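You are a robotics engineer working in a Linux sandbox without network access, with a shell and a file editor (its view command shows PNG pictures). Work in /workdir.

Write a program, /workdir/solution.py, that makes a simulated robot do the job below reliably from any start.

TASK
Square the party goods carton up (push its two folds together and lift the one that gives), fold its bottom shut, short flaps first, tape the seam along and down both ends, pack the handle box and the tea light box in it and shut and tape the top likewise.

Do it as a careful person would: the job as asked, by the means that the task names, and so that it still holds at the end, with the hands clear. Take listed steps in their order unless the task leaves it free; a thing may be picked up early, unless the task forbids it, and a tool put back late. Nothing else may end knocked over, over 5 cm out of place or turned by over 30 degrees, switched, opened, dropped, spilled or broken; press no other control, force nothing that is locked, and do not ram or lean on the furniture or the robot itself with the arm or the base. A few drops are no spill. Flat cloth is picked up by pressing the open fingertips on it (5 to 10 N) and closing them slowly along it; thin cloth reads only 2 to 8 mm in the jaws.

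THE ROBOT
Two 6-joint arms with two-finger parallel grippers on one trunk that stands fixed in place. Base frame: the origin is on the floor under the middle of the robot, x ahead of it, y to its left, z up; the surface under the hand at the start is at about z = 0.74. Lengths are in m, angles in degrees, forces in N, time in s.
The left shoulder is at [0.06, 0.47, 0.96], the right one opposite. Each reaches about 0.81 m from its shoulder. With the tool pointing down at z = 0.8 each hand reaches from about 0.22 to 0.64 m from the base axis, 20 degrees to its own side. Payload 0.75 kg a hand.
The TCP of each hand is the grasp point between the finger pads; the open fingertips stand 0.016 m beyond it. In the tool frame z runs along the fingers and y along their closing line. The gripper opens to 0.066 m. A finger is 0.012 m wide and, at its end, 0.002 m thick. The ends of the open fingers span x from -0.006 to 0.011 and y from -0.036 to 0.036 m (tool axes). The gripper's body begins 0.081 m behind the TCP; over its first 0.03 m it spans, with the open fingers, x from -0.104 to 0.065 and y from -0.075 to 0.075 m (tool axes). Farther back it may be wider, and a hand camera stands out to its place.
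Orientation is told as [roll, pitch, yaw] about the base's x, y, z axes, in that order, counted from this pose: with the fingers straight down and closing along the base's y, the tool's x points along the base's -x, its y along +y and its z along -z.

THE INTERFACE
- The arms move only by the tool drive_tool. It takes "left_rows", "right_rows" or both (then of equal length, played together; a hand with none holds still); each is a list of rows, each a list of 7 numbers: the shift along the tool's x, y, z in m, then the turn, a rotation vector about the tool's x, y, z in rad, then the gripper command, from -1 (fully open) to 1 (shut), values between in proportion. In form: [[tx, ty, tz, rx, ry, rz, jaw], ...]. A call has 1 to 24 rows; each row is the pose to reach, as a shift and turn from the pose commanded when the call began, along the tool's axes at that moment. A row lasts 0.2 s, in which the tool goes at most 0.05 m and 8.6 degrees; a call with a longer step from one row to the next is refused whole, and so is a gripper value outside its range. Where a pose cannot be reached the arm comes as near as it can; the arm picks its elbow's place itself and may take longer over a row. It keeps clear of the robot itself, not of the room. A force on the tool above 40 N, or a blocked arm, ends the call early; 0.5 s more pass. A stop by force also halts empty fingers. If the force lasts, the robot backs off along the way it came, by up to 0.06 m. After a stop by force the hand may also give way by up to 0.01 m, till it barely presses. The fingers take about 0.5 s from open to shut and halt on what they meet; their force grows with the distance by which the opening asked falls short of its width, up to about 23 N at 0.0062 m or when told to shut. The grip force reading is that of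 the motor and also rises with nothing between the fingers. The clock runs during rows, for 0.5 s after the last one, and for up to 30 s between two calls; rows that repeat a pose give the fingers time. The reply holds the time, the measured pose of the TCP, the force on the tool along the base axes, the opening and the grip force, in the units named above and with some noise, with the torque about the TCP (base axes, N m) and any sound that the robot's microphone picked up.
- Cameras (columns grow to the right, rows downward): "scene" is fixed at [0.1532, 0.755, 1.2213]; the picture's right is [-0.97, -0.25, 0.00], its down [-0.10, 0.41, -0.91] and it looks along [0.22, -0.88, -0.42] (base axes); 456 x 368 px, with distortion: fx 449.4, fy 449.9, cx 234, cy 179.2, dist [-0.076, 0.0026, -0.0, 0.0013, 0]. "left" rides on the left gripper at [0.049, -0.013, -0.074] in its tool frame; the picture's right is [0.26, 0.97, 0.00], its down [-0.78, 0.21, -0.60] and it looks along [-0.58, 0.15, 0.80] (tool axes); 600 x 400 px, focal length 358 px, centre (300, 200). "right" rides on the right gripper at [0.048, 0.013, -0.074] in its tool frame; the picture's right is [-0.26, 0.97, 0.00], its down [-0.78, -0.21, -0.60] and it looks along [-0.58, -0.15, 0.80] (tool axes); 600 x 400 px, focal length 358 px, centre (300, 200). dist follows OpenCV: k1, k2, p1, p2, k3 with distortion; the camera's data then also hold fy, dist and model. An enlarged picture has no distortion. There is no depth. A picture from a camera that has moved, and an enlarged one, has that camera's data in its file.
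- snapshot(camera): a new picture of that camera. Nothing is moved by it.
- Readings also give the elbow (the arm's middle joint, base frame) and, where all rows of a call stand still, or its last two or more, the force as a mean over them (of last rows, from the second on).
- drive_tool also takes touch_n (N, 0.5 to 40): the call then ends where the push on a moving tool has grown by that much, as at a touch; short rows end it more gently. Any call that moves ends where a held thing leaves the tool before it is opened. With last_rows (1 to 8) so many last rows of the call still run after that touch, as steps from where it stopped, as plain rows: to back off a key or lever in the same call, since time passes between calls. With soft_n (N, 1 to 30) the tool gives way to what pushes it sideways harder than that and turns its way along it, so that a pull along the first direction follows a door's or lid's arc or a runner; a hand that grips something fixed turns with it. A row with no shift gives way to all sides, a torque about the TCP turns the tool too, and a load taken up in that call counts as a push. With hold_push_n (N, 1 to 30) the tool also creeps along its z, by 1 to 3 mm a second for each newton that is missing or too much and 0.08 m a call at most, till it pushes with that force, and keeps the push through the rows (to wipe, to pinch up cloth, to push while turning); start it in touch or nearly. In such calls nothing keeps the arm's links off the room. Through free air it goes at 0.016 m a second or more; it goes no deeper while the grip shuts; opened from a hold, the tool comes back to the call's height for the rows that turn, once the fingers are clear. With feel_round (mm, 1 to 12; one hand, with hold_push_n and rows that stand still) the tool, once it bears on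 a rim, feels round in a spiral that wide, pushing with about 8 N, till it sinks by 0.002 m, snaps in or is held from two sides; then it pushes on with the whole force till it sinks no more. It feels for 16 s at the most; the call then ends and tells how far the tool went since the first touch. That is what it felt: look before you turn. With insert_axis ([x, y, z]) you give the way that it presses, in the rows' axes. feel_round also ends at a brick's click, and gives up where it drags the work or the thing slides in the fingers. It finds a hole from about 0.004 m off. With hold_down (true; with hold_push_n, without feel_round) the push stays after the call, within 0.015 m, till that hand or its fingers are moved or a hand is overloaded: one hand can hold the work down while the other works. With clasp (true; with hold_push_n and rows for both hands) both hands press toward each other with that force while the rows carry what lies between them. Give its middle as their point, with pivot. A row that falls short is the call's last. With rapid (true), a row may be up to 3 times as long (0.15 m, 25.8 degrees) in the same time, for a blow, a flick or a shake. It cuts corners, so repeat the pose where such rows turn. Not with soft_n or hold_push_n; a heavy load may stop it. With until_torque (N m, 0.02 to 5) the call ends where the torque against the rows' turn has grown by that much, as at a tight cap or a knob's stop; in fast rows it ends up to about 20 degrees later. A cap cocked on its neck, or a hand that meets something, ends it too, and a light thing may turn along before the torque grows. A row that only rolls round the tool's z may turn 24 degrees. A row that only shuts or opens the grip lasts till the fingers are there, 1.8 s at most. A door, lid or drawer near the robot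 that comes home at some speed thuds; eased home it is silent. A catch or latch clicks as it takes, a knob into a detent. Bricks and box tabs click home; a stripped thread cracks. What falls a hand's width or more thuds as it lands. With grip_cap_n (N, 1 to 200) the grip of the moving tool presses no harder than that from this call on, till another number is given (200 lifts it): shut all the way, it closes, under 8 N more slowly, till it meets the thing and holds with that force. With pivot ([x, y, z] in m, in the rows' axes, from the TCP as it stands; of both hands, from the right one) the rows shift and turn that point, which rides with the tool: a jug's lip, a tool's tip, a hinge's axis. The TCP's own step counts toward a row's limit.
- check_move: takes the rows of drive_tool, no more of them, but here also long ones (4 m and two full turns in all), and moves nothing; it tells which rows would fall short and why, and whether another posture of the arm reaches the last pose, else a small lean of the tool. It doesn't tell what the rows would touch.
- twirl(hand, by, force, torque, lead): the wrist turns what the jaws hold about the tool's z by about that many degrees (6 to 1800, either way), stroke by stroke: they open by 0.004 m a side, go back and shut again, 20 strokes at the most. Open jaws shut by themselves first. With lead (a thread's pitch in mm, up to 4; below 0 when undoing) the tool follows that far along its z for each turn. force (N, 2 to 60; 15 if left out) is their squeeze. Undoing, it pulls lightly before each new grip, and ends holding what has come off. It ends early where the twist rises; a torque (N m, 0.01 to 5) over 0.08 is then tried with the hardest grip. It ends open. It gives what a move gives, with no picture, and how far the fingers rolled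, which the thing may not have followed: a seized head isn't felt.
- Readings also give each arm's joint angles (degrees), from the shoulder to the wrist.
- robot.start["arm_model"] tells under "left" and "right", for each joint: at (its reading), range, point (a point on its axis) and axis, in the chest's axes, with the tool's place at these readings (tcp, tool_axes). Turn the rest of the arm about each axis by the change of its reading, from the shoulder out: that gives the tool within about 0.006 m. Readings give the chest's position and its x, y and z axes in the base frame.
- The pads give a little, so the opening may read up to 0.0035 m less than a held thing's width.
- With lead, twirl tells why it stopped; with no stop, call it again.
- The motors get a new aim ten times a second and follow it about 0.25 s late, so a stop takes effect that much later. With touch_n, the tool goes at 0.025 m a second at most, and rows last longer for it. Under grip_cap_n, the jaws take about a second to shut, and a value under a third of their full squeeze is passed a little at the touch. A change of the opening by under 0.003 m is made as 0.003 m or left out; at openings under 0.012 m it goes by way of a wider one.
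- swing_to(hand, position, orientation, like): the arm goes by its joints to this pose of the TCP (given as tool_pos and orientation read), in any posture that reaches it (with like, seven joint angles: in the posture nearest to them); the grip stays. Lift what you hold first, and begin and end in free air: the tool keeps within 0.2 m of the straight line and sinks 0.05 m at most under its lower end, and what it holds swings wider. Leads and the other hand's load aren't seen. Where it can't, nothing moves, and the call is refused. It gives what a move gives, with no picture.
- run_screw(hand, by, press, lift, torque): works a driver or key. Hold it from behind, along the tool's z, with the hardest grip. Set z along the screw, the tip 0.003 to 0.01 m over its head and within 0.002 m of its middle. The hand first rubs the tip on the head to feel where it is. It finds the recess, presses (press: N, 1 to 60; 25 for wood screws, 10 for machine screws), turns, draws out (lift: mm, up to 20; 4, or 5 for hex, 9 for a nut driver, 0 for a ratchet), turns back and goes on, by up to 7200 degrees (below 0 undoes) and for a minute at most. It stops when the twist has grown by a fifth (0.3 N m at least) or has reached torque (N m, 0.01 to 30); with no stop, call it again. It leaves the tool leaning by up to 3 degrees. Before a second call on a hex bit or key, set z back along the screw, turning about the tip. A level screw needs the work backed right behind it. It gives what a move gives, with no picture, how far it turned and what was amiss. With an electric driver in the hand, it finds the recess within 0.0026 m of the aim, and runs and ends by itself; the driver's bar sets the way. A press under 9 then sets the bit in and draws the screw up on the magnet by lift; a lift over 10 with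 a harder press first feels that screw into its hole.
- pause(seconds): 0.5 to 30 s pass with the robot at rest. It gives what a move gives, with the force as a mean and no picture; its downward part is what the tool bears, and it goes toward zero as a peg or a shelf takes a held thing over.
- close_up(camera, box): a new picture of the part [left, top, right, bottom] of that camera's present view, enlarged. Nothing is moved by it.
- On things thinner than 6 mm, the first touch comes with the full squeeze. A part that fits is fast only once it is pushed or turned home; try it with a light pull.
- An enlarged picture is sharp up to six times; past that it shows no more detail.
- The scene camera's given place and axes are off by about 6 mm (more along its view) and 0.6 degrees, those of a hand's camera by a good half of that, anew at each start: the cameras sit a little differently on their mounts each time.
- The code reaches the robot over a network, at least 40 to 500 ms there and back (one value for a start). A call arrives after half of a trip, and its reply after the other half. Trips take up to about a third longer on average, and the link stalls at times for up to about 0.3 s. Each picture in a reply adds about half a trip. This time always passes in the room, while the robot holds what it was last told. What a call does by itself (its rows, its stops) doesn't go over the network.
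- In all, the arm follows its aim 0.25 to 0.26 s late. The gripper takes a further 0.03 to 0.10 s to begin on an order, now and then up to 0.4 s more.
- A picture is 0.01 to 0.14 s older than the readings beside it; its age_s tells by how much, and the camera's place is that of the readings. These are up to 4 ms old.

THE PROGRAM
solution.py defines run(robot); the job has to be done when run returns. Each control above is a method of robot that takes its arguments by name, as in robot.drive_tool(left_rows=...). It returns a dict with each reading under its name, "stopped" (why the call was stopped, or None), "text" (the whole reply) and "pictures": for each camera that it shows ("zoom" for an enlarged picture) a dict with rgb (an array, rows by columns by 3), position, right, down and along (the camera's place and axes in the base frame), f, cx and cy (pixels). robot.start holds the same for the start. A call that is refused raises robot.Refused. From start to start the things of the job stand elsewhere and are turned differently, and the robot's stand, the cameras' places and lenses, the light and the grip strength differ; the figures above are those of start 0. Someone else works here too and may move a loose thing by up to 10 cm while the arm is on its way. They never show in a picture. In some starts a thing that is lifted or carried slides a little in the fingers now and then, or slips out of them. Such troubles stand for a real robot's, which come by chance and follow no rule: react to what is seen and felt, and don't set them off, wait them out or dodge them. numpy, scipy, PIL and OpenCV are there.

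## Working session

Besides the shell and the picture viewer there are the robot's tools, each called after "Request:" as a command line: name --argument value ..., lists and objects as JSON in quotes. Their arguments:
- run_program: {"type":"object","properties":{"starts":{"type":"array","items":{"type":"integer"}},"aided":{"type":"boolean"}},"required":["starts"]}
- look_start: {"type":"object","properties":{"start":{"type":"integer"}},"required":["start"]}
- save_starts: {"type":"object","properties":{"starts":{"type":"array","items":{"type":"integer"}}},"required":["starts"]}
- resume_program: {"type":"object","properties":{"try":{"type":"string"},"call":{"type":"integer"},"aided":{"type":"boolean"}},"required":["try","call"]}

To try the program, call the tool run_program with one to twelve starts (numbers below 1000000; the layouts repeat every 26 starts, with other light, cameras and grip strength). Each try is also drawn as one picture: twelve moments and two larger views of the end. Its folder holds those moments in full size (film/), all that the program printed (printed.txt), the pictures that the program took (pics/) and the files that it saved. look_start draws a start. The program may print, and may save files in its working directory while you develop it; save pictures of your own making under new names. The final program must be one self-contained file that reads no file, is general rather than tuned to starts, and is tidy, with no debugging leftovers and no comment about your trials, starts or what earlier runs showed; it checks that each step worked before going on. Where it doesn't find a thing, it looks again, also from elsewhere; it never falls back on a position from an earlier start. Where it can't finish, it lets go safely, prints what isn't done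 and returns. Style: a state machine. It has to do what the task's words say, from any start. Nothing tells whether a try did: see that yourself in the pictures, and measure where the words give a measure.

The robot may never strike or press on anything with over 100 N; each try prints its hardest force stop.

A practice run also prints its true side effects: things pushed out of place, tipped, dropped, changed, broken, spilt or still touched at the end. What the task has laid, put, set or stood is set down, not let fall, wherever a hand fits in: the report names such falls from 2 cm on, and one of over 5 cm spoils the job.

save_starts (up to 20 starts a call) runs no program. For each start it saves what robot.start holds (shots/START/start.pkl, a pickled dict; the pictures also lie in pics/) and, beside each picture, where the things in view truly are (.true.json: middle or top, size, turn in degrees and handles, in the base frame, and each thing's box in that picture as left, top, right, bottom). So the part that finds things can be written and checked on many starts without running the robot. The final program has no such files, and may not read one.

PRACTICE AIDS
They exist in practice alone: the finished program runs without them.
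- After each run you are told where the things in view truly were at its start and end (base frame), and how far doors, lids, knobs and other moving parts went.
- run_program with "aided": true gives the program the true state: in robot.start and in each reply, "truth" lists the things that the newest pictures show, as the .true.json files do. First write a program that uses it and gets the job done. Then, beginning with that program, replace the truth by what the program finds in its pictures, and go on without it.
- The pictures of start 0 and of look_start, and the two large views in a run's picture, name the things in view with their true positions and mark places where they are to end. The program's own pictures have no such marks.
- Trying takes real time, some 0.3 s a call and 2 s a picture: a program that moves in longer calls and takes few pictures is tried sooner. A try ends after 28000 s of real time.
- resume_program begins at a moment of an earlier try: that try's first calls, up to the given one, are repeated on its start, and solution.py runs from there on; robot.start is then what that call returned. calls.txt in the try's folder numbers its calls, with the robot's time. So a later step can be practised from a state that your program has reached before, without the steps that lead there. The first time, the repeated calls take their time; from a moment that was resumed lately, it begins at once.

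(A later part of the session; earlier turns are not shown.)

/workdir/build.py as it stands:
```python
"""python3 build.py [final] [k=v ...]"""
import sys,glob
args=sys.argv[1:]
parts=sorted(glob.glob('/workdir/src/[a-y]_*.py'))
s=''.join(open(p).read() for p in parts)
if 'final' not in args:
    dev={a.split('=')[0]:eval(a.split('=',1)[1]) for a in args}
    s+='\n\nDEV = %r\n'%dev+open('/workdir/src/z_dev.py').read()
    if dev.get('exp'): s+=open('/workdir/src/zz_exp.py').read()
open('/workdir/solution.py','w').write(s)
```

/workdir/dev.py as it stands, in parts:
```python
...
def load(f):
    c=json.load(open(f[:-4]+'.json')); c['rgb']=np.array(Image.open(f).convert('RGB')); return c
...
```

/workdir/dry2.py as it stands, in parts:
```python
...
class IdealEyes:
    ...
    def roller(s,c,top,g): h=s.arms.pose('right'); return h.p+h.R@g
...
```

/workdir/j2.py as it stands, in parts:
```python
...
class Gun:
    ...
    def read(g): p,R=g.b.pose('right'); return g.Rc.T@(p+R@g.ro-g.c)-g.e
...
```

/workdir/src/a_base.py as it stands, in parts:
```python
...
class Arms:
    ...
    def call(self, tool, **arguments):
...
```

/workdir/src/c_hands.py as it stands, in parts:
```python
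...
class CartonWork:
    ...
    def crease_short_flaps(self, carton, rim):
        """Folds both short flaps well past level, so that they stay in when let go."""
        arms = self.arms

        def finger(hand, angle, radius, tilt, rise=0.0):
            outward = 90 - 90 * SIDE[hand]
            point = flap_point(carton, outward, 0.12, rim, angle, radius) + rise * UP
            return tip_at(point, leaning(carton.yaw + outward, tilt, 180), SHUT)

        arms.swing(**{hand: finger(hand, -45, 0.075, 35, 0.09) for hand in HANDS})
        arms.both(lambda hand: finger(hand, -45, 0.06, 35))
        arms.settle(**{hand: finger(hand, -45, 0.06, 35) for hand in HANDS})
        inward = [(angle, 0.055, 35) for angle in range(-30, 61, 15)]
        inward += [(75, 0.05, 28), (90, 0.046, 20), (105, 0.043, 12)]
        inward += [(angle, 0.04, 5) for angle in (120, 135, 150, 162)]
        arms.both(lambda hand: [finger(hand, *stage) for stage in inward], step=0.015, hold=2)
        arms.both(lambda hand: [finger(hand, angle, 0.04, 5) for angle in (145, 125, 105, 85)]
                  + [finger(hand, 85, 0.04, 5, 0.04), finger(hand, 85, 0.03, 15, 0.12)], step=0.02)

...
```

View /workdir/view/a.png

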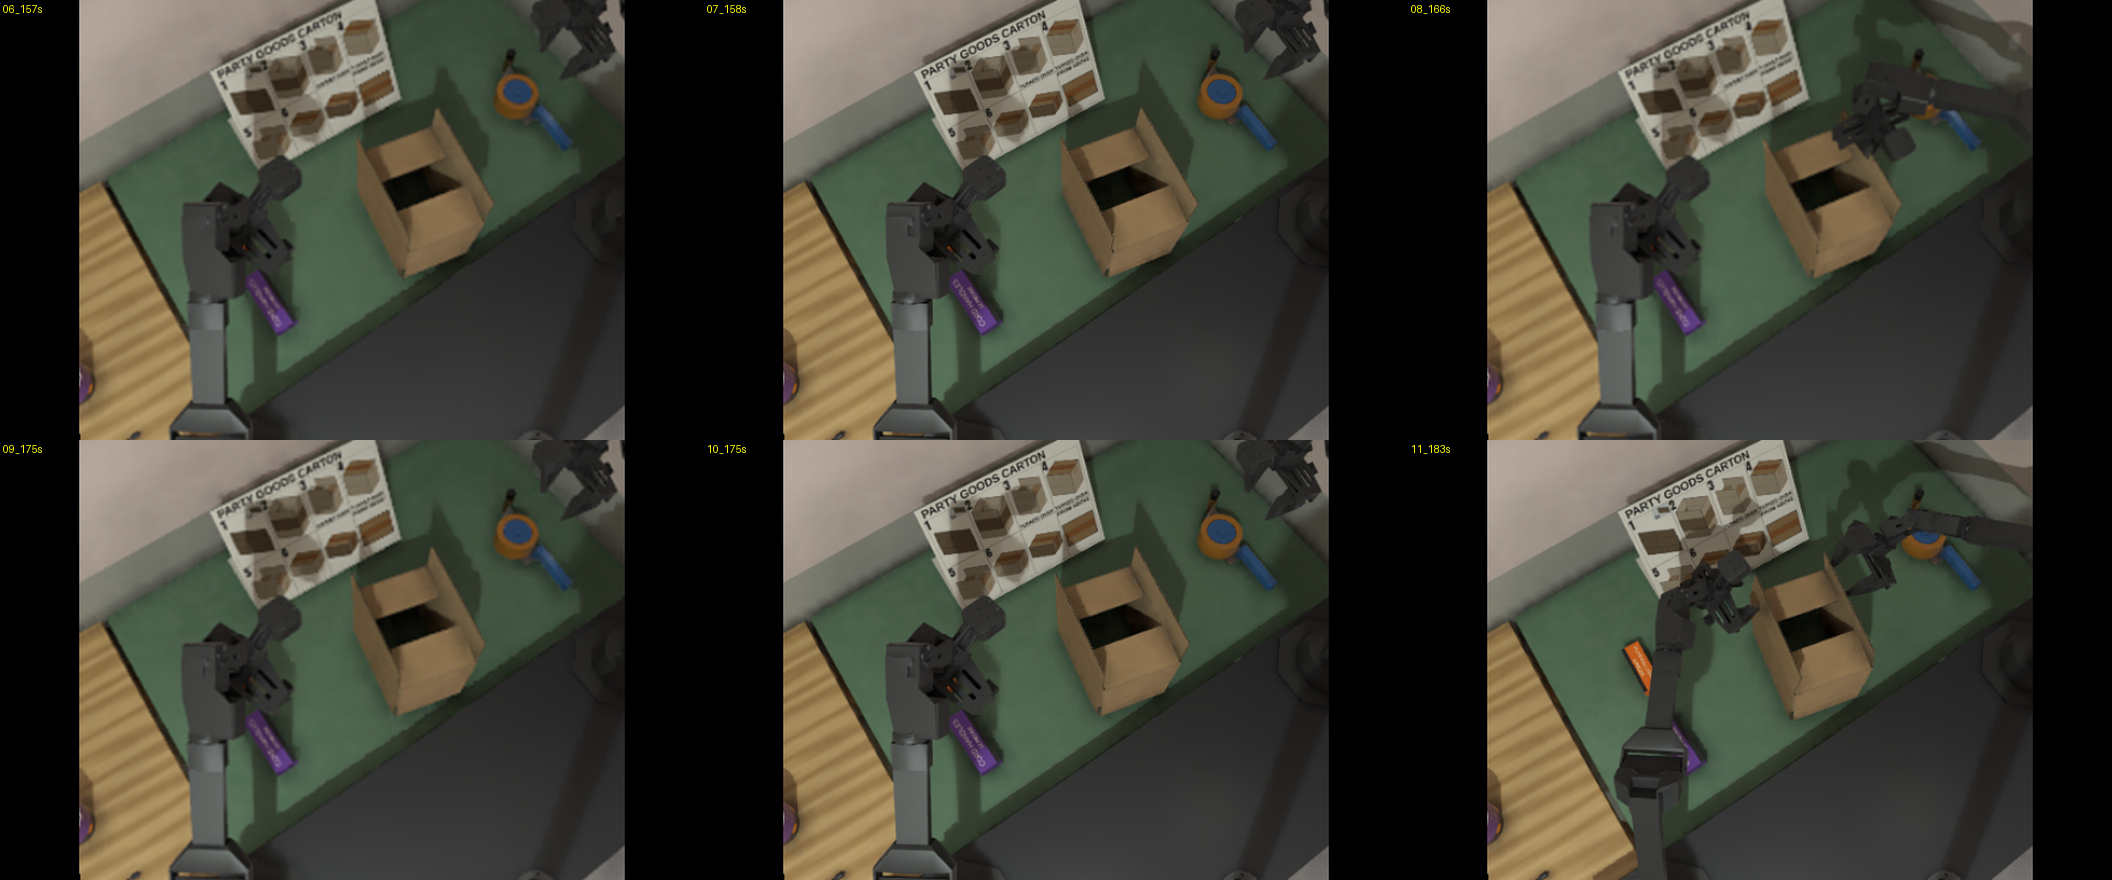

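```bash
cd /workdir; grep -l -E "(lbf|rbf)=(9[0-9]|10[0-9])" runs/*/printed.txt | head; for r in $(grep -l -E "(lbf|rbf)=(15[0-9]|14[0-9])" runs/*/printed.txt | head -3); do echo $r; cut -c1-220 $r | head -40; done
```

```text
runs/026_start7/printed.txt
runs/030_start7/printed.txt
runs/031_start7/printed.txt
runs/032_start7/printed.txt
runs/033_start7/printed.txt
runs/034_start7/printed.txt
runs/035_start7/printed.txt
runs/036_start7/printed.txt
runs/037_start7/printed.txt
runs/038_start7/printed.txt
runs/030_start7/printed.txt
[80] 135  l[ -7  71 917] F[ 5 -8  9] r[  0 -77 920] F[ 2  3 11]     C [0.308, -0.079, 0.886] -92.0 90 bbf=-2 btf=0 bw=92 fbf=-1 ftf=1 lbf=122 ltf=-0 lw=88 rbf=123 rtf=0 rw=88
[82] dwell  l[ -8  71 917] F[ 3 -6  6] r[ -1 -77 920] F[ 1  3 10]     C [0.307, -0.078, 0.886] -92.0 90 bbf=-1 btf=0 bw=92 fbf=-1 ftf=1 lbf=122 ltf=-0 lw=88 rbf=123 rtf=0 rw=88
[84] back  l[ -3  82 971] F[ 2 -3 -4] r[  0 -89 977] F[ 2  2 -5]     C [0.307, -0.078, 0.886] -92.0 90 bbf=-1 btf=0 bw=92 fbf=-1 ftf=1 lbf=73 ltf=-0 lw=88 rbf=74 rtf=0 rw=88
[87] 135  l[ -9  85 912] F[ 11 -17   4] r[  0 -90 928] F[1 4 6]     C [0.306, -0.079, 0.886] -92.0 90 bbf=-1 btf=-0 bw=92 fbf=-1 ftf=2 lbf=138 ltf=-0 lw=88 rbf=130 rtf=0 rw=88
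[89] 150  l[-11  90 905] F[ 10 -17   3] r[ -4 -93 918] F[2 7 5]     C [0.306, -0.079, 0.886] -92.0 90 bbf=-1 btf=-0 bw=92 fbf=-1 ftf=2 lbf=149 ltf=-0 lw=88 rbf=147 rtf=0 rw=88
[91] 165  l[-15  93 903] F[ 10 -21   3] r[ -6 -95 914] F[ 4 13  8]     C [0.304, -0.078, 0.886] -91.0 90 bbf=-1 btf=-1 bw=92 fbf=-1 ftf=3 lbf=152 ltf=-0 lw=88 rbf=154 rtf=0 rw=88
[93] 175  l[-22  93 903] F[ 10 -23   4] r[ -8 -95 914] F[ 6 18  7]     C [0.299, -0.079, 0.886] -91.0 90 bbf=-1 btf=-2 bw=93 fbf=-1 ftf=5 lbf=152 ltf=-0 lw=87 rbf=154 rtf=0 rw=87
[95] back  l[ -1  91 961] F[ 12 -16   3] r[ -1 -97 966] F[ 1  2 -4]     C [0.303, -0.082, 0.886] -92.0 90 bbf=-1 btf=-0 bw=92 fbf=-1 ftf=1 lbf=98 ltf=-0 lw=88 rbf=98 rtf=0 rw=88
```

```bash
cd /workdir; for r in 026 031 032; do echo $r; cut -c1-220 runs/${r}_start7/printed.txt | head -24; done; tail -40 runs/031_start7/solution.py | cut -c1-220; grep -n "165" -B8 -A8 runs/030_start7/solution.py | tail -40 | cut -c1-220
```

```text
026
[59] start  l[  -2  154 1011] F[-7  5 -3] r[  -2 -159 1012] F[-6 -2 -2]     C [0.308, -0.075, 0.886] -92.0 90 bbf=0 btf=-0 bw=93 fbf=0 ftf=1 lbf=0 ltf=0 lw=87 rbf=-0 rtf=0 rw=87
[61] 45  l[  9  96 987] F[-7 11  0] r[  6 -98 988] F[-4 -7  2]     C [0.308, -0.075, 0.886] -92.0 90 bbf=0 btf=-0 bw=94 fbf=0 ftf=1 lbf=29 ltf=0 lw=86 rbf=32 rtf=0 rw=86
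[63]   back  l[ -1 130 992] F[ 9 -8  0] r[   2 -137  997] F[ 8  4 -1]     C [0.305, -0.075, 0.886] -91.0 90 bbf=0 btf=-0 bw=95 fbf=0 ftf=1 lbf=12 ltf=0 lw=85 rbf=13 rtf=0 rw=85
[65] 90  l[  8  69 967] F[ 3  0 13] r[ 10 -73 964] F[ 0 -5 16]     C [0.311, -0.076, 0.886] -91.0 90 bbf=-7 btf=4 bw=95 fbf=-5 ftf=-2 lbf=62 ltf=0 lw=85 rbf=69 rtf=0 rw=85
[67]   back  l[ -1 129 993] F[ 9 -8  0] r[   2 -138  997] F[7 4 0]     C [0.303, -0.077, 0.886] -91.0 90 bbf=-1 btf=-0 bw=94 fbf=-2 ftf=2 lbf=31 ltf=0 lw=86 rbf=35 rtf=0 rw=86
[69] 110  l[ -3  63 942] F[ 2 -3  7] r[  1 -70 939] F[2 3 7]     C [0.306, -0.078, 0.886] -91.0 90 bbf=-2 btf=0 bw=92 fbf=-2 ftf=1 lbf=93 ltf=0 lw=88 rbf=99 rtf=0 rw=88
[71]   back  l[ -1 131 992] F[ 9 -8  0] r[   1 -137  997] F[7 4 0]     C [0.305, -0.078, 0.886] -91.0 90 bbf=-2 btf=-0 bw=92 fbf=-2 ftf=2 lbf=48 ltf=0 lw=88 rbf=52 rtf=0 rw=88
[73] 135  l[ -8  71 918] F[ 2 -5  7] r[ -1 -77 919] F[0 3 9]     C [0.307, -0.078, 0.886] -92.0 90 bbf=-2 btf=0 bw=92 fbf=-2 ftf=2 lbf=122 ltf=0 lw=88 rbf=123 rtf=0 rw=88
[75]   back  l[ -1 131 993] F[ 9 -8  0] r[   2 -137  995] F[9 4 0]     C [0.306, -0.078, 0.886] -91.0 90 bbf=-2 btf=0 bw=92 fbf=-1 ftf=2 lbf=64 ltf=0 lw=88 rbf=66 rtf=0 rw=88
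[77] later  l[ -2 131 994] F[ 4 -4 -1] r[   1 -138  996] F[ 5  2 -1]     C [0.306, -0.078, 0.886] -91.0 90 bbf=-2 btf=0 bw=92 fbf=-1 ftf=2 lbf=64 ltf=0 lw=88 rbf=66 rtf=0 rw=88
031
[103] start  l[-124    7 1016] F[ 1 -1  4] r[ 120  -17 1013] F[2 1 3]     C [0.303, -0.082, 0.886] -92.0 90 bbf=-1 btf=-0 bw=92 fbf=-1 ftf=1 lbf=98 ltf=-0 lw=88 rbf=98 rtf=0 rw=88
[105] 45  l[ -69    1 1001] F[-10   9   4] r[ 67 -32 996] F[15  3  5]     C [0.304, -0.083, 0.886] -101.0 90 bbf=19 btf=-0 bw=88 fbf=23 ftf=3 lbf=90 ltf=-0 lw=92 rbf=90 rtf=0 rw=92
[107] 80  l[-57  -5 978] F[-6  0  9] r[ 52 -29 973] F[ 8 -2  9]     C [0.305, -0.083, 0.886] -101.0 90 bbf=54 btf=-0 bw=88 fbf=53 ftf=3 lbf=90 ltf=-0 lw=92 rbf=90 rtf=0 rw=92
[109] 95  l[-54  -5 969] F[-1 -6 10] r[ 51 -25 966] F[ 4 -2 12]     C [0.302, -0.083, 0.886] -101.0 90 bbf=61 btf=-2 bw=88 fbf=67 ftf=5 lbf=90 ltf=-0 lw=92 rbf=90 rtf=0 rw=92
[111] 110  l[-38   7 950] F[ 0 -1  9] r[ 53 -23 956] F[ 3 -1 12]     C [0.277, -0.078, 0.883] -101.0 89 bbf=43 btf=-2 bw=88 fbf=90 lbf=90 ltf=-0 lw=92 rbf=90 rtf=0 rw=92
[113] 125  l[-40   4 950] F[ 4 -4 14] r[ 53 -18 947] F[-1 -6 17]     C [0.275, -0.077, 0.882] -101.0 89 bbf=44 btf=-2 bw=88 fbf=90 lbf=90 ltf=0 lw=92 rbf=90 rtf=0 rw=92
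[116]   back  l[ -55  158 1086] F[ 6 -6  1] r[  54 -167 1082] F[ 3  2 -2]     C [0.269, -0.064, 0.886] -105.0 90 bbf=31 btf=-0 bw=89 fbf=50 ftf=6 lbf=90 ltf=0 lw=91 rbf=90 rtf=0 rw=91
032
[121] front  l[-40  16 950] F[ 0 -1  4] r[ 100  -28 1064] F[-2 -2  0]     C [0.322, -0.064, 0.886] -109.0 90 bbf=31 btf=2 bw=92 fbf=50 ftf=5 lbf=90 ltf=0 lw=88 rbf=90 rtf=0 rw=88
[123] back  l[-39  17 949] F[ 1 -1  4] r[ 35 -22 971] F[ -2 -10  23]     C [0.323, -0.064, 0.886] -109.0 90 bbf=66 btf=2 bw=92 fbf=50 ftf=5 lbf=90 ltf=0 lw=88 rbf=90 rtf=0 rw=88
[126] off  l[  -3   72 1041] F[-5  2 -3] r[  56 -224 1060] F[5 2 0]     C [0.323, -0.064, 0.886] -109.0 90 bbf=35 btf=1 bw=92 fbf=48 ftf=5 lbf=90 ltf=0 lw=88 rbf=90 rtf=0 rw=88
[129] hold  l[  0  69 949] F[ 5 -2  9] r[  19 -228 1060] F[5 2 0]     C [0.367, -0.074, 0.886] -114.0 90 bbf=36 btf=4 bw=92 fbf=53 ftf=3 lbf=90 ltf=0 lw=88 rbf=90 rtf=0 rw=88
(array([ 0.3705, -0.5842,  0.8206]), array([ 0.0469, -0.0254,  0.2419])) [-14.9   2.7  86.3   0.4  91.5 -11.3] 0.0218
import sys; sys.path.insert(0,'/workdir')
from job import *
def run(robot):
    b=Bot(robot,False); restore(b,'/workdir/runs/030_start7/state.pkl')
    b.call('pause',seconds=0.5)
    c,Rc=sframe(b); zt=0.9465
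    T=Tips(b,(c,Rc),{'left':frame((0,-sd(35),-cd(35)),y=(-1,0,0)),'right':frame((0,sd(35),-cd(35)),y=(1,0,0))})
    T.mv((0,.11,0.99),(0,-.11,0.99))
    T.mv((0,.15,1.06),(0,-.15,1.06))
    T.RT={'left':frame((0,-sd(35),-cd(35)),y=(-1,0,0))@Rz(90),'right':frame((0,sd(35),-cd(35)),y=(1,0,0))@Rz(-90)}
    T.mv((0,.17,1.08),(0,-.17,1.08))
    T.RT={'left':Rz(20)@frame((0,-sd(50),-cd(50)),y=(1,0,0)),'right':Rz(10)@frame((0,sd(50),-cd(50)),y=(-1,0,0))}
    T.mv((0,.17,1.08),(0,-.17,1.08))
    def P(s,a,r=0.062): return V(s*(0.085-r*sd(a)+0.004*cd(a)),-s*0.01,zt+0.0035+r*cd(a)+0.004*sd(a))
    T.mv(P(-1,0)+V(-.03,0,0.05),P(1,0)+V(.03,0,0.05))
    T.mv(P(-1,0)+V(-.03,0,0.0),P(1,0)+V(.03,0,0.0)); T.rep('start')
    a0=0
    for top,r in ((45,0.062),(80,0.055),(95,0.05),(110,0.05),(125,0.05)):
        T.mv(*[[P(s,a,r) for a in range(a0,top+1,10)]+[P(s,top,r)] for s in (-1,1)],step=0.015,hold=1); T.rep(top); a0=top
        if b.r['stopped']: break
    zz(b,c+V(0,0,zt),0.2)
    T.mv(*[[P(s,90,0.05),P(s,60,0.055),P(s,30,0.07),P(s,30,0.07)+V(0,-s*.15,0.08)] for s in (-1,1)],step=0.02,hold=1); T.rep('  back')
    zz(b,c+V(0,0,zt),0.2)
    dump(b)
7-    T=Tips(b,(c,Rc),{'left':frame((0,-sd(35),-cd(35)),y=(-1,0,0)),'right':frame((0,sd(35),-cd(35)),y=(1,0,0))})
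8-    def P(s,a,r=0.055): return V(0,s*(0.12-r*sd(a)+0.002*cd(a)),zt+r*cd(a)+0.002*sd(a))
9-    def both(L,**k): T.mv(*[[P(s,*a) for a in L] for s in (1,-1)],**k)
10-    both([(a,) for a in range(30,136,15)],step=0.015,hold=1); T.rep(135)
11-    b.call('pause',seconds=20); T.rep('dwell')
12-    both([(a,) for a in range(120,30,-15)],step=0.015,hold=1); T.rep('back')
13-    T.RT={'left':frame((0,-sd(5),-cd(5)),y=(-1,0,0)),'right':frame((0,sd(5),-cd(5)),y=(1,0,0))}
14-    both([(45,0.045)]); both([(a,0.04) for a in range(60,136,15)],step=0.015,hold=1); T.rep(135)
15:    for a in (150,165,175):
16-        both([(a,0.04)],step=0.005,hold=1); T.rep(a)
17:    both([(a,0.04) for a in range(165,30,-15)],step=0.015,hold=1); T.rep('back')
18-    dump(b)
```

```bash
cd /workdir; python3 - <<'E'
p='src/c_hands.py'; s=open(p).read()
s=s.replace('''for stage in inward], step=0.015, hold=2)
''','''for stage in inward], step=0.015, hold=2)
        arms.call("pause", seconds=30)
''')
s=s.replace("Folds both short flaps well past level, so that they stay in when let go.","Folds both short flaps well past level and holds them there, so that they stay in when let go.")
open(p,'w').write(s)
E
python3 build.py "resume=('058',59)"
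```

```text
(no output)
```

Request:
resume_program --try "058_start7" --call 59 --aided true

```text
start 7: the program ran to its end; ended at 345 s after 134 calls; force stops 0; side effects: none; picture: runs/064_start7/film.png
truly, at the start (base frame, m): party goods carton middle [0.387, -0.025, 0.742], turned -90.0 degrees; handle box middle [0.359, 0.245, 0.759], turned -70.0 degrees; party goods carton inside top [0.332, -0.025, 0.828], turned -90.0 degrees; tea light box middle [0.573, 0.256, 0.758], turned 177.0 degrees; party goods carton left bottom flap middle [0.287, 0.011, 0.749], turned to 0.0 degrees (shut 90.0, open 0.0); party goods carton front bottom flap middle [0.283, -0.025, 0.742], turned to 0.0 degrees (shut 90.0, open 0.0); party goods carton back bottom flap middle [0.282, -0.194, 0.752], turned to 0.0 degrees (shut 90.0, open 0.0); party goods carton left wall middle [0.387, 0.01, 0.749], turned to 2.0 degrees (shut 90.0, open 0.0); party goods carton back wall middle [0.386, -0.195, 0.752], turned to 178.0 degrees (shut 90.0, open 0.0); party goods carton left top flap middle [0.487, 0.009, 0.749], turned to 0.0 degrees (shut 90.0, open 0.0); party goods carton front top flap middle [0.491, -0.026, 0.742], turned to 0.0 degrees (shut 90.0, open 0.0); party goods carton back top flap middle [0.49, -0.196, 0.752], turned to 0.0 degrees (shut 90.0, open 0.0)
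truly, at the end (base frame, m): handle box middle [0.373, 0.275, 0.759], turned 1.0 degrees; party goods carton inside top [0.358, -0.111, 0.941], turned -8.0 degrees; tea light box middle [0.573, 0.256, 0.758], turned 177.0 degrees; blue tape gun middle [0.622, -0.597, 0.827], turned -74.0 degrees; party goods carton back wall middle [0.377, -0.026, 0.886], turned to 92.3 degrees (shut 90.0, open 0.0); party goods carton back bottom flap middle [0.371, -0.069, 0.947], turned to 90.3 degrees (shut 90.0, open 0.0); party goods carton right bottom flap middle [0.439, -0.121, 0.94], turned to 93.9 degrees (shut 90.0, open 0.0); party goods carton left bottom flap middle [0.283, -0.102, 0.941], turned to 92.9 degrees (shut 90.0, open 0.0); party goods carton back top flap middle [0.377, -0.025, 0.783], turned to -1.3 degrees (shut 90.0, open 0.0); party goods carton front bottom flap middle [0.352, -0.154, 0.947], turned to 90.3 degrees (shut 90.0, open 0.0); party goods carton left wall middle [0.241, -0.094, 0.886], turned to 87.7 degrees (shut 90.0, open 0.0); party goods carton right wall middle [0.482, -0.129, 0.886], turned to 87.7 degrees (shut 90.0, open 0.0); party goods carton left top flap middle [0.241, -0.094, 0.787], turned to 0.0 degrees (shut 90.0, open 0.0); party goods carton front top flap middle [0.346, -0.196, 0.783], turned to 1.3 degrees (shut 90.0, open 0.0)
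truly, parts that move: party goods carton left bottom flap turns from 90 (shut) to 0 (open) degrees: 0 at the start, 0 to 152.4 on the way, 92.9 at the end; party goods carton front bottom flap turns from 90 (shut) to 0 (open) degrees: 0 at the start, -1.4 to 90.4 on the way, 90.3 at the end; party goods carton back bottom flap turns from 90 (shut) to 0 (open) degrees: 0 at the start, -1.4 to 90.4 on the way, 90.3 at the end; party goods carton left wall turns from 90 (shut) to 0 (open) degrees: 2 at the start, 2 to 93.4 on the way, 87.7 at the end; party goods carton back wall turns from 90 (shut) to 0 (open) degrees: 178 at the start, 86.6 to 178 on the way, 92.3 at the end; party goods carton left top flap turns from 90 (shut) to 0 (open) degrees: 0 at the start, 0 to 0 on the way, 0 at the end; party goods carton front top flap turns from 90 (shut) to 0 (open) degrees: 0 at the start, -0.6 to 4.1 on the way, 1.3 at the end; party goods carton back top flap turns from 90 (shut) to 0 (open) degrees: 0 at the start, -4.8 to 3.2 on the way, -1.3 at the end
-140    1  909] read [-118    8  904] T0.75 w22.9  carton [-1  4] L [ 86   2 956]
[145] (-111, 944, 22, (4, 0)) true [-135   -2  934] read [-114    5  929] T0.67 w22.9  rip carton [-1  4] L [ 86   3 956]
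[147] (-121, 954, 24, (2, 0)) true [-137   -6  943] read [-115    1  938] T0.16 w22.9  carton [-1  4] L [ 86   3 955]
[149] (-121, 961, 25, (0, -2)) true [-138   -3  944] read [-121    6  941] T-0.02 w22.4  carton [-1  4] L [ 86   3 955]
[151] (-106, 953, 26, (0, -6)) true [-137    2  937] read [-117   10  933] T0.34 w22.7  carton [-1  4] L [ 86   3 955]
[153] (-60, 951, 27, (0, -6)) true [-93 -12 962] read [-67  -3 954] T0.76 w23.1  rip carton [-1  4] L [ 86   3 955]
[155] (-25, 951, 28, (0, -6)) true [-58  -9 961] read [-32  -3 953] T0.49 w23.1  rip carton [-1  4] L [ 86   3 955]
[163] (10, 947, 32, (0, -6)) true [-25  -3 960] read [  3  -3 951] T0.68 w23.1  rip rip carton [-1  6] L [ -1 -57 948]
[165] (45, 944, 40, (0, -6)) true [ 11   3 960] read [ 42  -2 946] T0.54 w23.1  rip carton [-1  6] L [ -1 -57 948]
[167] (80, 941, 48, (0, -6)) true [ 51   5 962] read [ 85  -1 942] T0.03 w23.1  rip carton [-1  6] L [ -1 -57 948]
[169] (110, 938, 56, (0, -6)) true [ 83   4 961] read [113  -1 937] T0.03 w23.1  carton [-1  6] L [ -1 -57 948]
[171] (135, 937, 62, (0, -6)) true [106   6 960] read [134   4 933] T0.02 w23.1  carton [-1  6] L [ -1 -57 948]
[173] (146, 937, 66, (0, -2)) true [120   3 961] read [144   2 939] T-0.15 w22.4  carton [-1  6] L [ -1 -57 948]
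[175] (146, 934, 66) true [122   2 959] read [144   0 941] T-0.01 w22.2  carton [-1  6] L [ -1 -57 948]
[177] (130, 934, 66, (-4, 0)) true [101   3 960] read [123   0 941] T0.24 w22.2  snap, rip carton [-1  6] L [ -1 -57 948]
[179] (130, 914, 66, (-4, 0)) true [ 95   3 959] read [120   0 932] T0.61 w22.7  rip carton [-1  6] L [ -1 -57 948]
[181] (130, 894, 66, (-4, 0)) true [ 88   0 961] read [113  -3 929] T1.81 w23.1  carton [-1  6] L [ -1 -57 948]
[183] (166, 899, 66) true [164  24 888] read [168  -1 899] T-0.46 w22.7  rip carton [-1  6] L [ -1 -57 948]
[185] (186, 1009, 55) true [194  20 987] read [ 192   -3 1001] T-0.39 w22.7  carton [-1  6] L [ -1 -57 948]
== [187] return_gun t=325
TROUBLE stopped in row 4 (right hand): the held thing left the tool [('return_gun', 897), ('put_back', 697), ('move', 257), ('_traced', 1044)]
left [0.3953 0.1586 1.0221] [31.3, 11.2, 0.0, 87.8, 29.0, 71.8, 103.5] [-0.9, -0.4, -0.2]
right [ 0.4691 -0.5572  0.9551] [-14.6, 2.3, 0.0, 110.4, 7.5, 47.1, 164.2] [-0.5, 1.1, 0.3]
```

```bash
cd /workdir; head -26 runs/064_start7/printed.txt; sed -n '14,200p' runs/064_start7/trace.txt | cut -c1-170
```

```text
== [60] fold_short_flaps t=100
    C [0.265, -0.041, 0.886] -86.0 90 bbf=0 btf=0 bw=95 fbf=0 ftf=0 lbf=0 ltf=0 lw=85 rbf=-0 rtf=-0 rw=85
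== [75] turn_for_taping t=157
    C [0.261, -0.044, 0.886] -87.0 90 bbf=-1 btf=0 bw=92 fbf=-1 ftf=0 lbf=104 ltf=0 lw=88 rbf=104 rtf=-0 rw=88
flap 0.0026
== [87] turn_for_taping t=180
    C [0.342, -0.191, 0.886] -10.0 90 bbf=-1 btf=0 bw=92 fbf=-1 ftf=0 lbf=101 ltf=0 lw=88 rbf=101 rtf=-0 rw=88
== [91] fold_long_flaps t=184
== [100] take_gun t=207
== [112] tape t=235
    C [0.346, -0.196, 0.886] -8.0 90 bbf=90 btf=-2 bw=92 fbf=90 ftf=4 lbf=93 ltf=0 lw=88 rbf=94 rtf=-0 rw=88
roller [0.142 0.035 0.186] [0.003 0.001 0.002]
    C [0.346, -0.196, 0.886] -8.0 90 bbf=90 btf=-2 bw=92 fbf=90 ftf=4 lbf=93 ltf=0 lw=88 rbf=94 rtf=-0 rw=88
roller [0.123 0.038 0.199] [-0.001 -0.002  0.009]
    C [0.346, -0.196, 0.886] -8.0 90 bbf=90 btf=-2 bw=92 fbf=90 ftf=4 lbf=93 ltf=0 lw=88 rbf=94 rtf=-0 rw=88
roller [0.123 0.038 0.199] [0.    0.004 0.005]
[137] (-166, 929, 22) true [-158    0  930] read [-160   -1  929] T-0.10 w21.8  carton [-1  4] L [ 86   2 955]
[139] (-156, 894, 18) true [-150   -4  899] read [-151   -4  898] T-0.28 w21.8  carton [-1  4] L [ 86   2 955]
[141] (-111, 894, 18, (4, 0)) true [-144    0  888] read [-123    8  884] T0.68 w22.9  carton [-1  4] L [ 86   2 956]
[143] (-111, 919, 19, (4, 0)) true [-140    1  909] read [-118    8  904] T0.75 w22.9  carton [-1  4] L [ 86   2 956]
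[145] (-111, 944, 22, (4, 0)) true [-135   -2  934] read [-114    5  929] T0.67 w22.9  rip carton [-1  4] L [ 86   3 956]
[147] (-121, 954, 24, (2, 0)) true [-137   -6  943] read [-115    1  938] T0.16 w22.9  carton [-1  4] L [ 86   3 955]
[149] (-121, 961, 25, (0, -2)) true [-138   -3  944] read [-121    6  941] T-0.02 w22.4  carton [-1  4] L [ 86   3 955]
[151] (-106, 953, 26, (0, -6)) true [-137    2  937] read [-117   10  933] T0.34 w22.7  carton [-1  4] L [ 86   3 955]
[153] (-60, 951, 27, (0, -6)) true [-93 -12 962] read [-67  -3 954] T0.76 w23.1  rip carton [-1  4] L [ 86   3 955]
[155] (-25, 951, 28, (0, -6)) true [-58  -9 961] read [-32  -3 953] T0.49 w23.1  rip carton [-1  4] L [ 86   3 955]
[81] steer:460 r (261 -50 1070) d(-1 -3 -1) F(-4 -7 -3) w66  
[82] steer:461 r (263 -46 1072) d(1 -2 0) F(-4 -8 -6) w66  
[83] steer:462 r (264 -44 1001) d(2 0 -1) F(3 6 2) w66  
[84] steer:463 r (263 -44 1001) d(1 0 -1) F(0 -1 -0) w3  
[85] steer:468 r (350 -182 1007) d(-1 -0 1) F(-6 -5 -4) w3  
[86] steer:471 r (351 -182 1007) d(-1 -0 1) F(-4 -4 -2) w66  
[87] steer:472 r (350 -182 1089) d(-1 -0 3) F(-7 -6 -5) w66  
[88] watch:792 l (343 218 1182) d(2 -1 -2) F(2 -2 2) w66 r (343 -371 1182) d(2 -3 -2) F(7 1 6) w66  
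[92] shut_long_flaps:503 l (416 30 1082) d(1 -0 -2) F(-8 6 -3) w66 r (368 -257 1082) d(2 -4 -2) F(6 1 3) w66  
[93] shut_long_flaps:504 l (419 21 998) d(5 2 5) F(1 -1 3) w66 r (367 -244 995) d(-0 -1 2) F(1 -1 2) w66  
[94] shut_long_flaps:505 l (412 -78 955) d(17 5 16) F(3 1 7) w66 r (391 -141 956) d(7 -2 12) F(1 -1 7) w66  
[95] shut_long_flaps:507 l (405 -46 1027) d(2 -1 -18) F(-2 1 -5) w66  
[96] shut_long_flaps:513 l (289 -53 1014) d(5 -1 5) F(-1 4 1) w66  
[97] shut_long_flaps:514 l (284 -53 1008) d(4 -2 -1) F(2 -7 3) w66  
[98] shut_long_flaps:515 l (278 -86 963) d(5 5 6) F(-4 14 4) w66  
[99] shut_long_flaps:517 l (277 -92 956) d(7 -6 38) F(-2 2 25) w66  
[100] shut_long_flaps:518 r (365 -261 1068) d(1 -1 -3) F(8 3 2) w66  
[101] take:671 r (389 -435 963) d(1 2 3) F(0 -0 2) w66  
[102] take:671 r (360 -550 912) d(1 4 -1) F(0 0 3) w66  
[103] take:673 r (360 -551 844) d(1 3 1) F(0 -0 2) w66  
[104] take:674 r (360 -552 841) d(1 5 -1) F(1 -0 3) w66  
[105] take:674 r (359 -553 842) d(1 5 -2) F(-1 1 0) w66  
[107] take:678 r (360 -553 748) d(2 5 -1) F(-0 -0 4) w66  
[108] take:679 r (360 -552 747) d(2 6 -2) F(2 -1 3) w22  
[109] take:681 r (440 -560 938) d(-7 2 -9) F(-6 2 -6) w22  
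[110] take:681 r (449 -560 940) d(-7 3 -11) F(-6 2 -5) w22  
[111] take:683 r (450 -560 940) d(-6 3 -10) F(-0 1 -3) w22  
[112] take:684 r (423 -556 996) d(-4 3 -18) F(2 -1 -9) w22  
[113] line_up:714 r (317 -503 1114) d(1 -3 -11) F(2 0 -7) w22  
[114] line_up:715 r (335 -423 1149) d(1 -4 -10) F(1 0 -5) w22  
[115] line_up:715 r (338 -362 1186) d(2 -6 -9) F(2 -1 -6) w22  
[116] line_up:716 r (338 -362 1187) d(2 -6 -9) F(1 0 -6) w22  
[117] line_up:717 r (411 -115 1199) d(-2 -2 -4) F(-6 -8 -12) w22  
[118] line_up:720 r (445 -120 1175) d(-3 -1 -3) F(-7 -8 -13) w22  
[119] line_up:721 r (449 -119 1177) d(-2 0 -4) F(-8 -8 -13) w22  
[123] line_up:720 r (450 -112 1165) d(3 3 -17) F(10 8 1) w22  
[124] line_up:721 r (446 -115 1172) d(3 2 -22) F(3 2 -8) w22  
[125] line_up:721 r (444 -116 1190) d(1 1 -12) F(-2 -2 -9) w22  
[126] line_up:721 r (446 -114 1185) d(1 2 -9) F(5 5 1) w22  
[127] line_up:721 r (447 -114 1177) d(2 2 -13) F(8 7 2) w22  
[131] line_up:720 r (448 -120 1177) d(-0 -4 -6) F(-6 -6 -11) w22  
[132] line_up:721 r (448 -115 1182) d(-1 -3 -7) F(-7 -7 -12) w22  
[136] follow:732 r (478 -119 1147) d(-1 -2 -5) F(-9 -7 -10) w22  
[138] follow:732 r (483 -118 1118) d(-1 0 -2) F(-0 0 -1) w22  
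[140] follow:732 r (454 -119 1104) d(23 -16 -15) F(17 7 0) w23  
[142] follow:732 r (447 -117 1123) d(20 -15 -20) F(8 0 -9) w23  
[144] follow:732 r (433 -111 1147) d(17 -11 -19) F(9 3 -6) w23  
[146] follow:732 r (431 -108 1155) d(8 -4 -20) F(4 1 -8) w23  
[148] follow:732 r (432 -110 1157) d(8 -3 -21) F(6 3 -5) w22  
[150] follow:732 r (421 -110 1147) d(15 -7 -15) F(12 8 1) w23  
[152] follow:732 r (360 -95 1165) d(4 -1 5) F(4 5 8) w23  
[154] follow:732 r (322 -88 1163) d(4 0 4) F(5 6 6) w23  
[156] lift_left:524 l (296 104 1016) d(1 -1 -4) F(2 -8 2) w66  
[157] steady:533 l (395 91 1009) d(-1 1 -1) F(-6 6 -3) w66  
[158] steady:534 l (372 -44 962) d(0 2 -2) F(-8 10 -2) w66  
[159] steady:535 l (374 -46 963) d(2 1 -2) F(-8 12 -3) w66  
[160] steady:535 l (373 -46 963) d(4 0 -2) F(4 -3 3) w66  
[161] steady:536 l (372 -51 948) d(5 -7 29) F(-3 4 16) w65  
[162] follow:732 r (273 -79 1155) d(5 0 6) F(4 5 5) w23  
[164] follow:732 r (209 -70 1137) d(3 -1 4) F(2 5 4) w23  
[166] follow:732 r (145 -61 1117) d(-1 -2 4) F(1 -1 1) w23  
[168] follow:732 r (95 -52 1092) d(0 -2 1) F(1 -2 1) w23  
[170] follow:732 r (58 -48 1071) d(3 -4 -2) F(4 -6 -2) w23  
[172] follow:732 r (38 -43 1062) d(1 -3 -3) F(4 -6 -3) w22  
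[174] follow:732 r (38 -42 1063) d(1 -3 -0) F(1 -2 -1) w22  
[176] follow:732 r (56 -42 1058) d(-4 1 -5) F(-4 6 -2) w22  
[178] follow:732 r (58 -44 1049) d(-2 -2 6) F(-1 1 3) w23  
[180] follow:732 r (60 -42 1036) d(-0 0 13) F(-2 1 9) w23  
[182] follow:732 r (16 -40 1023) d(-2 -3 -5) F(4 -6 -3) w23  
[184] follow:732 r (16 -36 1155) d(-8 2 -16) F(-2 2 -8) w23  
[186] tape_near_end:757 r (182 -67 1216) d(-5 2 -15) F(-0 2 -6) w23  
[187] lift_left:524 l (396 147 1008) d(4 -2 -5) F(9 -6 1) w66  
[188] carry_back:760 r (335 -359 1191) d(-1 -3 -5) F(-4 -1 -10) w23  
[189] carry_back:761 r (332 -435 1151) d(-1 -3 -1) F(-1 0 -2) w22  
[190] carry_back:761 r (315 -501 1123) d(-0 -1 -1) F(-1 0 -3) w22  
[191] put_back:695 r (476 -560 1001) d(-5 2 -10) F(-7 2 -5) w22  
[192] put_back:696 r (507 -559 966) d(-4 2 -10) F(-8 2 -4) w22  
[193] put_back:697 r (478 -557 941) d(117 -3 128) F(-0 1 0) w0 stopped in row 4 (right hand): the held thing left the tool; the commanded pose is now the measured one 
```

View /workdir/runs/064_start7/film.png

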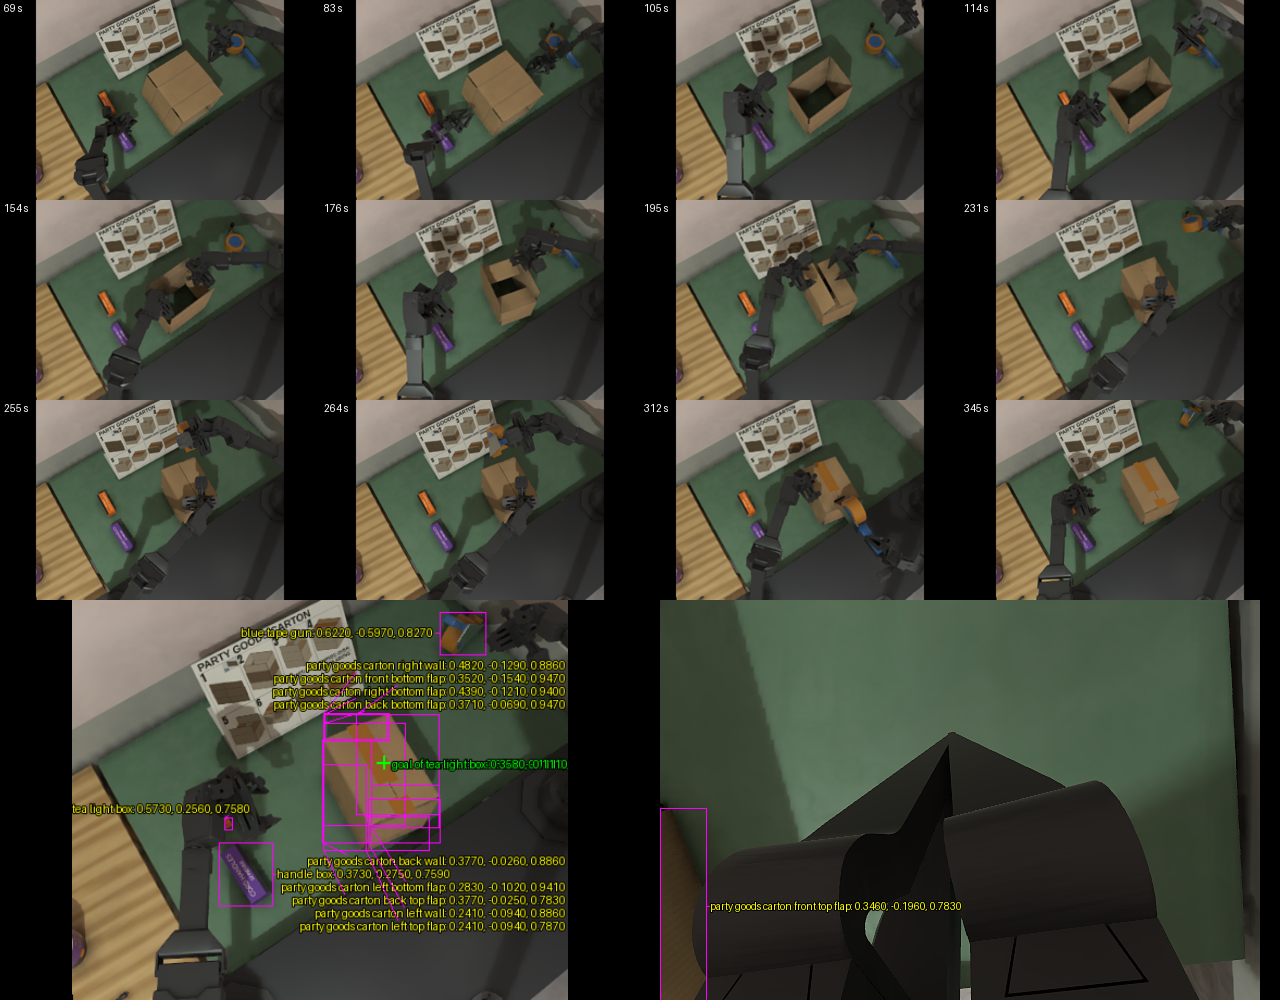

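```bash
cd /workdir; python3 - <<'E'
import pickle,glob,numpy as np,cv2
np.set_printoptions(precision=3,suppress=True)
ims=[]
for f in sorted(glob.glob('runs/064_start7/look_*roller.pkl')):
    d=pickle.load(open(f,'rb')); g=d['truth']['blue tape gun']; p,R,w=d['hands']['right']
    h=np.array(g['handles'][0]); c=np.array(g['centre']); a=(c-h)/np.linalg.norm(c-h)
    print(d['call'],'blue tape gun' in d['fresh'],'handle in hand',(h-p)@R,'axis in hand',a@R,'world',a,'tool z',R[:,2],'x',R[:,0])
    ims.append(np.hstack([d['pictures'][k]['rgb'] for k in ('left','right')]))
print(g)
cv2.imwrite('view/a.png',np.vstack([ims[0],ims[-1]])[...,::-1])
E
ls runs/064_start7/pics | tail -12
```

```text
122 True handle in hand [ 0.013 -0.001 -0.01 ] axis in hand [ 0.538 -0.168  0.826] world [ 0.556 -0.346 -0.756] tool z [ 0.511  0.238 -0.826] x [-0.018 -0.958 -0.287]
130 True handle in hand [ 0.017 -0.002 -0.009] axis in hand [ 0.448 -0.155  0.88 ] world [ 0.611  0.053 -0.79 ] tool z [ 0.474  0.516 -0.713] x [ 0.13  -0.843 -0.522]
135 True handle in hand [ 0.017 -0.002 -0.009] axis in hand [ 0.449 -0.155  0.88 ] world [ 0.611 -0.032 -0.791] tool z [ 0.495  0.442 -0.748] x [ 0.093 -0.883 -0.46 ]
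{'name': 'blue tape gun', 'centre': [0.496, -0.142, 1.12], 'size': [0.307, 0.125, 0.058], 'yaw': -2.0, 'tilt': 92, 'foot_top_z': [0.954, 1.286], 'handles': [[0.438, -0.139, 1.195]]}
207_right.json
207_right.png
209_right.json
209_right.png
212_right.json
212_right.png
214_right.json
214_right.png
216_right.json
216_right.png
218_right.json
218_right.png
```

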